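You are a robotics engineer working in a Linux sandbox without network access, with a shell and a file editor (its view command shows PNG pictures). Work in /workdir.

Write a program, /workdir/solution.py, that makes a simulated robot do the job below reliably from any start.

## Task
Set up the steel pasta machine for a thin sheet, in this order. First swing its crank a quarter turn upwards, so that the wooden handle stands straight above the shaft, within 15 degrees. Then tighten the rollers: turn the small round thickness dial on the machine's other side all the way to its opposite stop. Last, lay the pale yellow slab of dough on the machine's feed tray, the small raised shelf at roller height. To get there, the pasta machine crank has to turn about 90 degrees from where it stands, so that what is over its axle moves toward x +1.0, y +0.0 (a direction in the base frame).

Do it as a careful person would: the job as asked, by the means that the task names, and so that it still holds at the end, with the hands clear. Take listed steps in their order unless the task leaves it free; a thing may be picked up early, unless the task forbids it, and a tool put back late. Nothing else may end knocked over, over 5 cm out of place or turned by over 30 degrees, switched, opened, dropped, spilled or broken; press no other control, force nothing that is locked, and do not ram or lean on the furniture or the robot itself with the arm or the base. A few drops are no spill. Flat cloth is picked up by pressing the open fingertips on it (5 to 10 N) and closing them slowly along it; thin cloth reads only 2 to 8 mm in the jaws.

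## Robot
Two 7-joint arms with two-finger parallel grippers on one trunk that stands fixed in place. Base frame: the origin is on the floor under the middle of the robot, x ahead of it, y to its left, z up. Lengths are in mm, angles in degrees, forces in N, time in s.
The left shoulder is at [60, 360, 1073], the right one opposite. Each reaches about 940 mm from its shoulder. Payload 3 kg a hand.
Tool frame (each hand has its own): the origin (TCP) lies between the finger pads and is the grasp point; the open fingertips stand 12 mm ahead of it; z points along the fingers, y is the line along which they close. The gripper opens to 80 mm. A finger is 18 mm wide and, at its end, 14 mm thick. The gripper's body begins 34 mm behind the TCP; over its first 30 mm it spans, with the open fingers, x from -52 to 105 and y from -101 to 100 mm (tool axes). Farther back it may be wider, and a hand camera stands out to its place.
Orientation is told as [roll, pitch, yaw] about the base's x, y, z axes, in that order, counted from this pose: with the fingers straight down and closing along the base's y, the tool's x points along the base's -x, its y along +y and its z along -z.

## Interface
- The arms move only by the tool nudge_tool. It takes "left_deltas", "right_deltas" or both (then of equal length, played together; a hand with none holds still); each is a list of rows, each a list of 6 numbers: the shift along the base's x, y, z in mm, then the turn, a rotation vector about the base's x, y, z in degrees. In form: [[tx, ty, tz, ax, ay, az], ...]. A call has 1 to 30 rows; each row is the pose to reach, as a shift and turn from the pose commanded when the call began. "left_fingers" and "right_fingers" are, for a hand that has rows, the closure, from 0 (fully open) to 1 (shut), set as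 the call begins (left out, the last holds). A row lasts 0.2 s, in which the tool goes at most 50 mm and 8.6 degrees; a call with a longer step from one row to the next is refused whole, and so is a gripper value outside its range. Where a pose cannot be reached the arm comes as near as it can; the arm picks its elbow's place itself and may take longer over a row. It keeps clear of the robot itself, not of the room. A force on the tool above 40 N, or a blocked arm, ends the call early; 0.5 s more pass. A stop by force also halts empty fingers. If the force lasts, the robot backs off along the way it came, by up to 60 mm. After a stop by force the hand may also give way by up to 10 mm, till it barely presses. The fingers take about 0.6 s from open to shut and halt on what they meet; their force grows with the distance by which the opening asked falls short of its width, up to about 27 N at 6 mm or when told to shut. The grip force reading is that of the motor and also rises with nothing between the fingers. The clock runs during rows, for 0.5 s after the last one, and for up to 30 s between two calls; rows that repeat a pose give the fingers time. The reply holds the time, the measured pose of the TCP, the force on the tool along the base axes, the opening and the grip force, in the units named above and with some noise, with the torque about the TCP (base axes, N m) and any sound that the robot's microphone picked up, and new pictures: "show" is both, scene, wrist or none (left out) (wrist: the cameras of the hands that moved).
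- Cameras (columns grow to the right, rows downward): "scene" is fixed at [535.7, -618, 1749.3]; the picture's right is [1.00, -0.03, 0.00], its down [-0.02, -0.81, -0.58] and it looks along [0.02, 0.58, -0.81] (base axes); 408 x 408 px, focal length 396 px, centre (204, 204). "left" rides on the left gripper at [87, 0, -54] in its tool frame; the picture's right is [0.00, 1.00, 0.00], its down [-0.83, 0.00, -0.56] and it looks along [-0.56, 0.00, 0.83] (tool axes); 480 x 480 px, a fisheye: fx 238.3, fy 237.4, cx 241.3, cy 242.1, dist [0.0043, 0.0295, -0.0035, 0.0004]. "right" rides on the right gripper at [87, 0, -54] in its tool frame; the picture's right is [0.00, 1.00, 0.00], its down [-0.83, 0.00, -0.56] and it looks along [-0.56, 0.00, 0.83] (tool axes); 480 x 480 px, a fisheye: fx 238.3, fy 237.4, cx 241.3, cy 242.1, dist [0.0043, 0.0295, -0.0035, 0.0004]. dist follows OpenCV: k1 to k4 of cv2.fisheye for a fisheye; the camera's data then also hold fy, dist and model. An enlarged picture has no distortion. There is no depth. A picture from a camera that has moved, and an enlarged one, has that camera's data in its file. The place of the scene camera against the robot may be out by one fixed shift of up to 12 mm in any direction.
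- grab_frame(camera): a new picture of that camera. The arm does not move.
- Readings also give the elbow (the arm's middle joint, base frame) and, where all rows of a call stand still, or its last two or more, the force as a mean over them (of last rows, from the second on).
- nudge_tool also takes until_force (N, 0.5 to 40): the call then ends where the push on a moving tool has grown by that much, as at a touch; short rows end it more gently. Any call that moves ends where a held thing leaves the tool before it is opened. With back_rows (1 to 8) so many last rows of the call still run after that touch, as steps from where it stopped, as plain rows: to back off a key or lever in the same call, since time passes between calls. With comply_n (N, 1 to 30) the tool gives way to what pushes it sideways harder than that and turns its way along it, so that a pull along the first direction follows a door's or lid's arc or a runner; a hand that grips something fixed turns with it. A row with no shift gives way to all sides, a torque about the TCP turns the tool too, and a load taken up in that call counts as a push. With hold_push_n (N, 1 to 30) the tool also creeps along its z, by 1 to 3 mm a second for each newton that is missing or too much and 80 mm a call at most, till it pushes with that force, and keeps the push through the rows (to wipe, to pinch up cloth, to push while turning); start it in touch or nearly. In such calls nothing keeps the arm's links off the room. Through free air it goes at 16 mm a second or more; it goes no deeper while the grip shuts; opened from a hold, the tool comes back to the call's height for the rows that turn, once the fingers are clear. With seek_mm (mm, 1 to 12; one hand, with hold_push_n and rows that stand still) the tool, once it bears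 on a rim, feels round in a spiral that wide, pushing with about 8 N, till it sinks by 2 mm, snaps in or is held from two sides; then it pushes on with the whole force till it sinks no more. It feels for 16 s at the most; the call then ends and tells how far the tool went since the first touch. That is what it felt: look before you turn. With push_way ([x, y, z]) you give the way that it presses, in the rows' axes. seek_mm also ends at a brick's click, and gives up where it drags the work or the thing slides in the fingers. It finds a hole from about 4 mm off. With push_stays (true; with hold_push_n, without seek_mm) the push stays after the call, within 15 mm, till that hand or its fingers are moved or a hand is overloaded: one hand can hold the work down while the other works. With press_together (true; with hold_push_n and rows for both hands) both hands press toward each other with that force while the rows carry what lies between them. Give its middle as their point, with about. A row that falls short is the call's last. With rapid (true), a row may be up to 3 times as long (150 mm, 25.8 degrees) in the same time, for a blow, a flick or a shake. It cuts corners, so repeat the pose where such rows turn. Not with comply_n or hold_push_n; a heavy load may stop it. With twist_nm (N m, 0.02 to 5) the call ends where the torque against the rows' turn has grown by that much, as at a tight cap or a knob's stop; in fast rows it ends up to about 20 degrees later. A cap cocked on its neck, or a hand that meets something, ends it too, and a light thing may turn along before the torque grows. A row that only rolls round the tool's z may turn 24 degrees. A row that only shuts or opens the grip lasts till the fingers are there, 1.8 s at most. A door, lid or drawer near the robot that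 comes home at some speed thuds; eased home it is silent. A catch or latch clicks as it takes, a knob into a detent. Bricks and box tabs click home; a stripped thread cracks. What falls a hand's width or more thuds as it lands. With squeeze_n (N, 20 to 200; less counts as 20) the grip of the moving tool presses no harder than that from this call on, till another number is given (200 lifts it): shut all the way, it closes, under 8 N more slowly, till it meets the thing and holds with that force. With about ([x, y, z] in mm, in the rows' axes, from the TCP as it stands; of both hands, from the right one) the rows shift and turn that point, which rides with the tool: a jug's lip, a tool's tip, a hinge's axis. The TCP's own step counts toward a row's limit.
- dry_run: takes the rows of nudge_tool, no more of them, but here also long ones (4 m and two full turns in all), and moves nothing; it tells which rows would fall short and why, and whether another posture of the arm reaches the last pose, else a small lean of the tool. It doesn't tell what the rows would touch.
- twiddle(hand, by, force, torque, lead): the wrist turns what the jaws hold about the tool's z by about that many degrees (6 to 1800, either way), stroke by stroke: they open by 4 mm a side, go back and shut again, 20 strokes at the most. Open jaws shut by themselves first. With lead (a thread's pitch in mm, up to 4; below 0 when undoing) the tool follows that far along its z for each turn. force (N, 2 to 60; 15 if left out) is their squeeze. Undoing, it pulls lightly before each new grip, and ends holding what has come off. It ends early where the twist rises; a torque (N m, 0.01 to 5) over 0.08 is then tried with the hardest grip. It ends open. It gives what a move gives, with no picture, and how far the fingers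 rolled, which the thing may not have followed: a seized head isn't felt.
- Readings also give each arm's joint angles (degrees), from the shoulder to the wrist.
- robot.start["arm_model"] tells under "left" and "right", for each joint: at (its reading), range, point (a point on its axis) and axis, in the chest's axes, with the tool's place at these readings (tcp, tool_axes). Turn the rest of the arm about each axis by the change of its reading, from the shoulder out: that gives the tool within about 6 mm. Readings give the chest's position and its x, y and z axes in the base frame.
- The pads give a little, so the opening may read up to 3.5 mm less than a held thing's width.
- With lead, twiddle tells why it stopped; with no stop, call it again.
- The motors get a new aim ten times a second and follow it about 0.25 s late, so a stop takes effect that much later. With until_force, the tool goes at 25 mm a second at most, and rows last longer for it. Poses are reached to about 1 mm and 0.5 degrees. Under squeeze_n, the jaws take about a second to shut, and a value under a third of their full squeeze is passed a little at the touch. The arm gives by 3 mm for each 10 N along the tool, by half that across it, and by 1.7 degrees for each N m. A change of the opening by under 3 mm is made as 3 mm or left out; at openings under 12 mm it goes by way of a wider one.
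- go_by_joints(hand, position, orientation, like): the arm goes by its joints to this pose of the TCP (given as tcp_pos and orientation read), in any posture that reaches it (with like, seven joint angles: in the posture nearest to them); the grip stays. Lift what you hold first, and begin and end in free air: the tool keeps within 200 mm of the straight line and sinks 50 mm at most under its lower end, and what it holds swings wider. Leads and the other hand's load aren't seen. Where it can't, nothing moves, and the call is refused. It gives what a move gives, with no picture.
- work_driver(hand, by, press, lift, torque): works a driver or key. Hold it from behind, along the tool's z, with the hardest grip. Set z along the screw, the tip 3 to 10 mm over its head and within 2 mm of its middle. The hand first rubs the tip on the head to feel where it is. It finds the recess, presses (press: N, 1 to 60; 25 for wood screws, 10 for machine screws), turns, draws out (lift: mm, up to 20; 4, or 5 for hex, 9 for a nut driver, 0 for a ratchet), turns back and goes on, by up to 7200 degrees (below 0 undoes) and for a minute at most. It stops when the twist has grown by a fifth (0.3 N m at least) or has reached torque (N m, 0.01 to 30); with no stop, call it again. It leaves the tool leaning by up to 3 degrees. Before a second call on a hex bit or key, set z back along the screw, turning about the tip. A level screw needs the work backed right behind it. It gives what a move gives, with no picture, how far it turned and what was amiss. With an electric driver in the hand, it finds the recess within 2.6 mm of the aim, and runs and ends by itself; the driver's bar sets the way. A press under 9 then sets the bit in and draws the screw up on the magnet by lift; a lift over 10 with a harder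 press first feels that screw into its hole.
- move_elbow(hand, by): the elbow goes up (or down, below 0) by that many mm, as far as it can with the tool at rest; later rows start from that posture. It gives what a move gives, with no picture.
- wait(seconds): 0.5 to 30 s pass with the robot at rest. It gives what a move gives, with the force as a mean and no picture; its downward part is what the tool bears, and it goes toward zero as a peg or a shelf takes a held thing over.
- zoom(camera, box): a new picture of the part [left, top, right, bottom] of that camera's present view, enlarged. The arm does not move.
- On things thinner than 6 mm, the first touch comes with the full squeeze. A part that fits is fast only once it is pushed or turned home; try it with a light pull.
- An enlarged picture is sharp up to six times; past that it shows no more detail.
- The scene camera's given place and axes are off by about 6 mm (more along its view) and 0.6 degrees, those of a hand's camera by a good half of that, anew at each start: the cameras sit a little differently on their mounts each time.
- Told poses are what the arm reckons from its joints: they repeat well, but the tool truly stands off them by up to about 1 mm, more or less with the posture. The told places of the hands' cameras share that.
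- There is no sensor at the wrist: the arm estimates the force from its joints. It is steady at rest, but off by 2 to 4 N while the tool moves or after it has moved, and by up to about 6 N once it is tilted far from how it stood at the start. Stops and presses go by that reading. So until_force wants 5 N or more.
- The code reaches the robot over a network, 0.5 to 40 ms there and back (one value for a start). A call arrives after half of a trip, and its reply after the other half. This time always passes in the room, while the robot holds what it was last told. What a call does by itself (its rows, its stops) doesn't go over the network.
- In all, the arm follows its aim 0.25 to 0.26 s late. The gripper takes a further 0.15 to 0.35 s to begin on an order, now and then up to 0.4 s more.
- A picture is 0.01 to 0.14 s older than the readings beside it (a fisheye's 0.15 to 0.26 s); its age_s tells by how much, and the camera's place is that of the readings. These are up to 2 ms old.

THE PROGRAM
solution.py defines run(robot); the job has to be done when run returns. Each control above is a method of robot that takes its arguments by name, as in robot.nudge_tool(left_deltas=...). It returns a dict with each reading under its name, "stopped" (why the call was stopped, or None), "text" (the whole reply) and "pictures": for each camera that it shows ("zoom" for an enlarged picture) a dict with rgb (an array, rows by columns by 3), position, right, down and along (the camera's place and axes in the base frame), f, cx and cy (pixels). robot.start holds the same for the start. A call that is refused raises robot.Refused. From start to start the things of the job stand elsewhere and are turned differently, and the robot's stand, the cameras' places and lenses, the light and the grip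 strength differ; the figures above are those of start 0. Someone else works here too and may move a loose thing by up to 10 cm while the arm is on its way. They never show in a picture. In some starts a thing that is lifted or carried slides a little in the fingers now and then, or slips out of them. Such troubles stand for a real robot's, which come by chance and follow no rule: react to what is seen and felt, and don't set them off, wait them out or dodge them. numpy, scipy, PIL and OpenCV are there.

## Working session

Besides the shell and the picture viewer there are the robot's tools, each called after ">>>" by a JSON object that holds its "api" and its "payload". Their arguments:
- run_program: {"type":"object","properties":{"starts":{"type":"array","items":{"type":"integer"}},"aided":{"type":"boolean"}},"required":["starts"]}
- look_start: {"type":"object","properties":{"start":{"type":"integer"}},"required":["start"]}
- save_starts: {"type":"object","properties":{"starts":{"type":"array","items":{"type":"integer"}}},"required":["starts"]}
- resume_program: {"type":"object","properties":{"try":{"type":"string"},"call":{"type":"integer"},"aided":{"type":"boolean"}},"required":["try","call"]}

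Start 0 reads:
t: 0.0
left_tcp_pos: [473.8, 105.6, 1230.7]
left_orientation: [0.0, 0.0, 0.0]
left_ft_force: [0.0, 0.0, 0.0]
left_wrist_torque: [0.0, 0.0, 0.0]
left_gripper_width: 79.9
left_grip_force: 0.0
left_joint angles: [17.6, -13.8, 12.2, 110.0, 2.9, 83.5, 29.1]
left_elbow: [58.0, 342.9, 1398.9]
right_tcp_pos: [463.8, -250.7, 1284.5]
right_orientation: [0.0, 0.0, 0.0]
right_ft_force: [0.0, 0.0, 0.0]
right_wrist_torque: [0.0, 0.0, 0.0]
right_gripper_width: 79.9
right_grip_force: 0.0
right_joint angles: [6.2, -23.7, 6.8, 111.5, 2.7, 92.1, 12.5]
right_elbow: [6.9, -355.9, 1395.1]
chest position: [-0.2, 0.1, 1073.0]
chest axes: [[1.0, -0.0004, 0.0], [0.0004, 1.0, 0.0], [0.0, 0.0, 1.0]]
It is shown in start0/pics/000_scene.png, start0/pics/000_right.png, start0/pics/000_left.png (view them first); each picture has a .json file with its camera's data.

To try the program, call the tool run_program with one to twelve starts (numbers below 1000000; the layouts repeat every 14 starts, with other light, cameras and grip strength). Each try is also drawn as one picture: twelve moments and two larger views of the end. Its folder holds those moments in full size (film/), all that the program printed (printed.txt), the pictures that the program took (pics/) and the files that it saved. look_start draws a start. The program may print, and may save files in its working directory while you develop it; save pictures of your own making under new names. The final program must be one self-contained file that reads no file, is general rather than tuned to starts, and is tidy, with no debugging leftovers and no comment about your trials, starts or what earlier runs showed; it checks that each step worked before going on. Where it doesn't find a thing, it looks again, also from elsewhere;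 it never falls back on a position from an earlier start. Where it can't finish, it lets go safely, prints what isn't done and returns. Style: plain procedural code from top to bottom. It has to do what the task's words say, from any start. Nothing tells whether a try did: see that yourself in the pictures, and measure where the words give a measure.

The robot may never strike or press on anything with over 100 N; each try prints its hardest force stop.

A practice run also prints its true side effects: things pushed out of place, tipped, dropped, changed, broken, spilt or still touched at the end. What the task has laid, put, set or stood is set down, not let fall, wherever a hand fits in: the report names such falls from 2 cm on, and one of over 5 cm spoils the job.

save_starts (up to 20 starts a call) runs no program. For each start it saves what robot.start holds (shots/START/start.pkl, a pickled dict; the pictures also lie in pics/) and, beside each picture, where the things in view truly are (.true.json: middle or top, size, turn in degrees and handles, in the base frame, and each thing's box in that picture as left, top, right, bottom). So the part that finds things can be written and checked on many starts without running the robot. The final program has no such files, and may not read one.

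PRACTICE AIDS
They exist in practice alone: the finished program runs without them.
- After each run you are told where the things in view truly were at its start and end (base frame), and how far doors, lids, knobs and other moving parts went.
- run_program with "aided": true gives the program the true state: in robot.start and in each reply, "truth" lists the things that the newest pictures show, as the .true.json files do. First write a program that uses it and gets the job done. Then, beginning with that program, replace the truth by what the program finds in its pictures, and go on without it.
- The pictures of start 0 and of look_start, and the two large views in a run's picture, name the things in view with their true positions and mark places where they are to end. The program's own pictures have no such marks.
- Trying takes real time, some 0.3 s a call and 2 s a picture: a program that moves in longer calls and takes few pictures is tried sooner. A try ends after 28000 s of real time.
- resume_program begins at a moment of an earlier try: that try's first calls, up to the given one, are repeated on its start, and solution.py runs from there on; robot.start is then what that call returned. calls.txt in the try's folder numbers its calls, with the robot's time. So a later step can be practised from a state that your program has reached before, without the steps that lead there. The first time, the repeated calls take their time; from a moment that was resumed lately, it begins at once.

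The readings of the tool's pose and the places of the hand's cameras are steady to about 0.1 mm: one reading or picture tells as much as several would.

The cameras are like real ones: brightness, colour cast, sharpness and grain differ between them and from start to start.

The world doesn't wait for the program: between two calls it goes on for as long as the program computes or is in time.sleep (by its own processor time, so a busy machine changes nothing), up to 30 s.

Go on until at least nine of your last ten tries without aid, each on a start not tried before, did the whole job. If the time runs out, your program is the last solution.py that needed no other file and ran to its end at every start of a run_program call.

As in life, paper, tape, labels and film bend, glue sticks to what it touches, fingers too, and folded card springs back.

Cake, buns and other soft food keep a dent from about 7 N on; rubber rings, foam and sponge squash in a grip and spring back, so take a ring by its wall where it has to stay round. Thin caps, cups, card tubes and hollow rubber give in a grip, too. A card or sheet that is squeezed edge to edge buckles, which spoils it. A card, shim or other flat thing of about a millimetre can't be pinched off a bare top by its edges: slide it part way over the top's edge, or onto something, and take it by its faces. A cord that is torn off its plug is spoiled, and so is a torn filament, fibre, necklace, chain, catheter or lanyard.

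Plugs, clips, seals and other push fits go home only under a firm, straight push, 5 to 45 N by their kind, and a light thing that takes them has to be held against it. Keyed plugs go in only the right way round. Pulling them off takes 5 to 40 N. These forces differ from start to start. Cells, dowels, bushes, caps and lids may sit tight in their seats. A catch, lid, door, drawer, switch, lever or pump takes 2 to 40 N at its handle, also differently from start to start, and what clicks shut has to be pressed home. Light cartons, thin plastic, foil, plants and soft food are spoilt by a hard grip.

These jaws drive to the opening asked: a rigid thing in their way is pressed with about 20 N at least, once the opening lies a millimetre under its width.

```bash
cd /workdir; ls -laR . | head -50; cat start0/pics/*.json
```

```text
.:
total 16
drwxr-xr-x  4 agent agent 4096 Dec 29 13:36 .
drwxr-xr-x 22 root  root  4096 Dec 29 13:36 ..
drwxr-xr-x  2 agent agent 4096 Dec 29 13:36 pics
drwxr-xr-x  3 agent agent 4096 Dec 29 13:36 start0

./pics:
total 8
drwxr-xr-x 2 agent agent 4096 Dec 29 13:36 .
drwxr-xr-x 4 agent agent 4096 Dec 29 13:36 ..

./start0:
total 12
drwxr-xr-x 3 agent agent 4096 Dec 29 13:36 .
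drwxr-xr-x 4 agent agent 4096 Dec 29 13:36 ..
drwxr-xr-x 2 agent agent 4096 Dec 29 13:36 pics

./start0/pics:
total 864
drwxr-xr-x 2 agent agent   4096 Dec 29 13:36 .
drwxr-xr-x 3 agent agent   4096 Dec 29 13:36 ..
-rw-r--r-- 1 agent agent    269 Jan  1  1970 000_left.json
-rw-r--r-- 1 agent agent 288211 Jan  1  1970 000_left.png
-rw-r--r-- 1 agent agent    268 Jan  1  1970 000_right.json
-rw-r--r-- 1 agent agent 300738 Jan  1  1970 000_right.png
-rw-r--r-- 1 agent agent    197 Jan  1  1970 000_scene.json
-rw-r--r-- 1 agent agent 267501 Jan  1  1970 000_scene.png
{"position": [387.6, 104.4, 1284.9], "right": [-0.0004, 1.0, 0.0004], "down": [0.8261, 0.0001, 0.5636], "along": [0.5636, 0.0004, -0.8261], "f": 238.3, "cx": 241.3, "cy": 242.1, "fy": 237.4, "dist": [0.0043, 0.0295, -0.0035, 0.0004], "model": "fisheye", "age_s": 0.216}{"position": [378.4, -249.3, 1339.4], "right": [-0.0, 1.0, 0.0001], "down": [0.8265, -0.0001, 0.5629], "along": [0.5629, 0.0001, -0.8265], "f": 238.3, "cx": 241.3, "cy": 242.1, "fy": 237.4, "dist": [0.0043, 0.0295, -0.0035, 0.0004], "model": "fisheye", "age_s": 0.225}{"position": [535.7, -618.0, 1749.3], "right": [0.9996, -0.0296, 0.0], "down": [-0.0241, -0.8124, -0.5826], "along": [0.0173, 0.5823, -0.8128], "f": 395.8, "cx": 204.0, "cy": 204.0, "age_s": 0.101}
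```

View /workdir/start0/pics/000_scene.png

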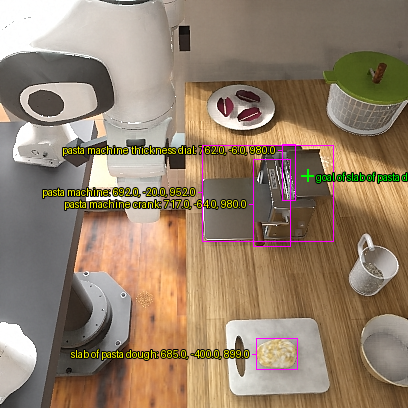

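View /workdir/start0/pics/000_right.png

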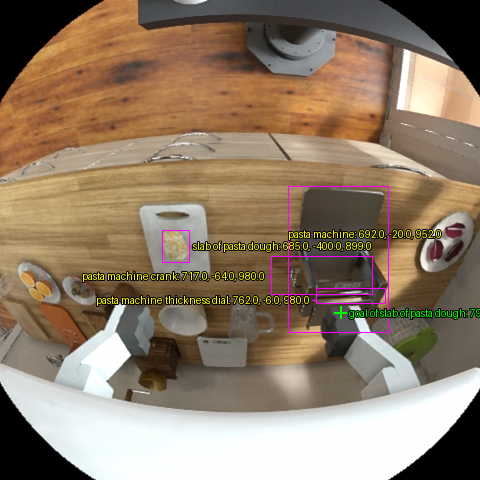

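View /workdir/start0/pics/000_left.png

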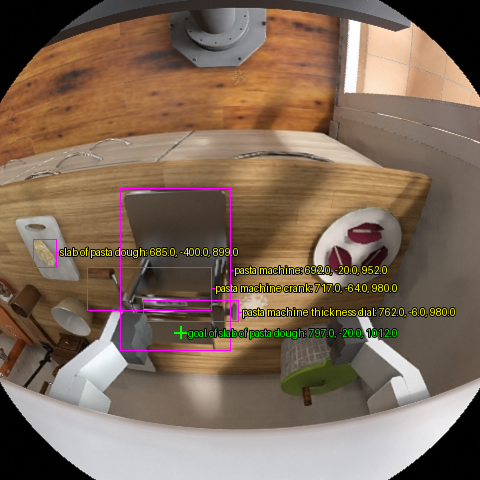

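>>> {"api": "save_starts", "payload": {"starts": [0,1,2,3,4,5,6,7,8,9,10,11,12,13,14,15,16,17,18,19]}}

```text
shots/0: start.pkl, pics/000_scene.true.json, pics/000_right.true.json, pics/000_left.true.json
shots/1: start.pkl, pics/000_scene.true.json, pics/000_right.true.json, pics/000_left.true.json
shots/2: start.pkl, pics/000_scene.true.json, pics/000_right.true.json, pics/000_left.true.json
shots/3: start.pkl, pics/000_scene.true.json, pics/000_right.true.json, pics/000_left.true.json
shots/4: start.pkl, pics/000_scene.true.json, pics/000_right.true.json, pics/000_left.true.json
shots/5: start.pkl, pics/000_scene.true.json, pics/000_right.true.json, pics/000_left.true.json
shots/6: start.pkl, pics/000_scene.true.json, pics/000_right.true.json, pics/000_left.true.json
shots/7: start.pkl, pics/000_scene.true.json, pics/000_right.true.json, pics/000_left.true.json
shots/8: start.pkl, pics/000_scene.true.json, pics/000_right.true.json, pics/000_left.true.json
shots/9: start.pkl, pics/000_scene.true.json, pics/000_right.true.json, pics/000_left.true.json
shots/10: start.pkl, pics/000_scene.true.json, pics/000_right.true.json, pics/000_left.true.json
shots/11: start.pkl, pics/000_scene.true.json, pics/000_right.true.json, pics/000_left.true.json
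shots/12: start.pkl, pics/000_scene.true.json, pics/000_right.true.json, pics/000_left.true.json
shots/13: start.pkl, pics/000_scene.true.json, pics/000_right.true.json, pics/000_left.true.json
shots/14: start.pkl, pics/000_scene.true.json, pics/000_right.true.json, pics/000_left.true.json
shots/15: start.pkl, pics/000_scene.true.json, pics/000_right.true.json, pics/000_left.true.json
shots/16: start.pkl, pics/000_scene.true.json, pics/000_right.true.json, pics/000_left.true.json
shots/17: start.pkl, pics/000_scene.true.json, pics/000_right.true.json, pics/000_left.true.json
shots/18: start.pkl, pics/000_scene.true.json, pics/000_right.true.json, pics/000_left.true.json
shots/19: start.pkl, pics/000_scene.true.json, pics/000_right.true.json, pics/000_left.true.json
```

```bash
cd /workdir; ls shots shots/0 shots/0/pics; cat shots/0/pics/*scene.true.json; nproc; free -g; python3 -c "import cv2,scipy,numpy,sys;print(cv2.__version__,scipy.__version__,numpy.__version__,sys.version)"; pip list 2>/dev/null
```

```text
shots:
0
1
10
11
12
13
14
15
16
17
18
19
2
3
4
5
6
7
8
9

shots/0:
pics
start.pkl

shots/0/pics:
000_left.json
000_left.png
000_left.true.json
000_right.json
000_right.png
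000_right.true.json
000_scene.json
000_scene.png
000_scene.true.json
{"time_s": 0.0, "things": [{"name": "pasta machine crank", "centre": [717.0, -64.0, 980.0], "handles": [[667.0, -166.0, 980.0]], "moves": "turns", "axis": [0.0, 1.0, 0.0], "pivot": [737.0, -118.0, 980.0], "now": 90.0, "shut_open": [0.0, 360.0], "box": [253, 159, 290, 246]}, {"name": "pasta machine thickness dial", "centre": [762.0, -6.0, 980.0], "handles": [[763.0, 95.0, 980.0]], "moves": "turns", "axis": [0.0, -1.0, 0.0], "pivot": [763.0, 77.0, 980.0], "now": 180.0, "shut_open": [0.0, 180.0], "box": [282, 144, 295, 200]}, {"name": "slab of pasta dough", "centre": [685.0, -400.0, 899.0], "size": [85.0, 60.0, 16.0], "yaw": 180.0, "tilt": 0, "foot_top_z": [891.0, 907.0], "box": [256, 338, 297, 369]}, {"name": "pasta machine feed tray", "top": [797.0, -20.0, 1012.0], "size": [120.0, 76.0], "yaw": -90.0}, {"name": "pasta machine", "centre": [692.0, -20.0, 952.0], "size": [200.0, 295.0, 144.0], "yaw": -90.0, "tilt": 0, "foot_top_z": [880.0, 1024.0], "box": [202, 145, 333, 241]}]}2
               total        used        free      shared  buff/cache   available
Mem:               3           0           3           0           0           3
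Swap:              0           0           0
4.12.0 1.16.1 2.3.5 3.13.15 (main, Aug  5 2026, 12:25:43) [GCC 15.3.0]
```

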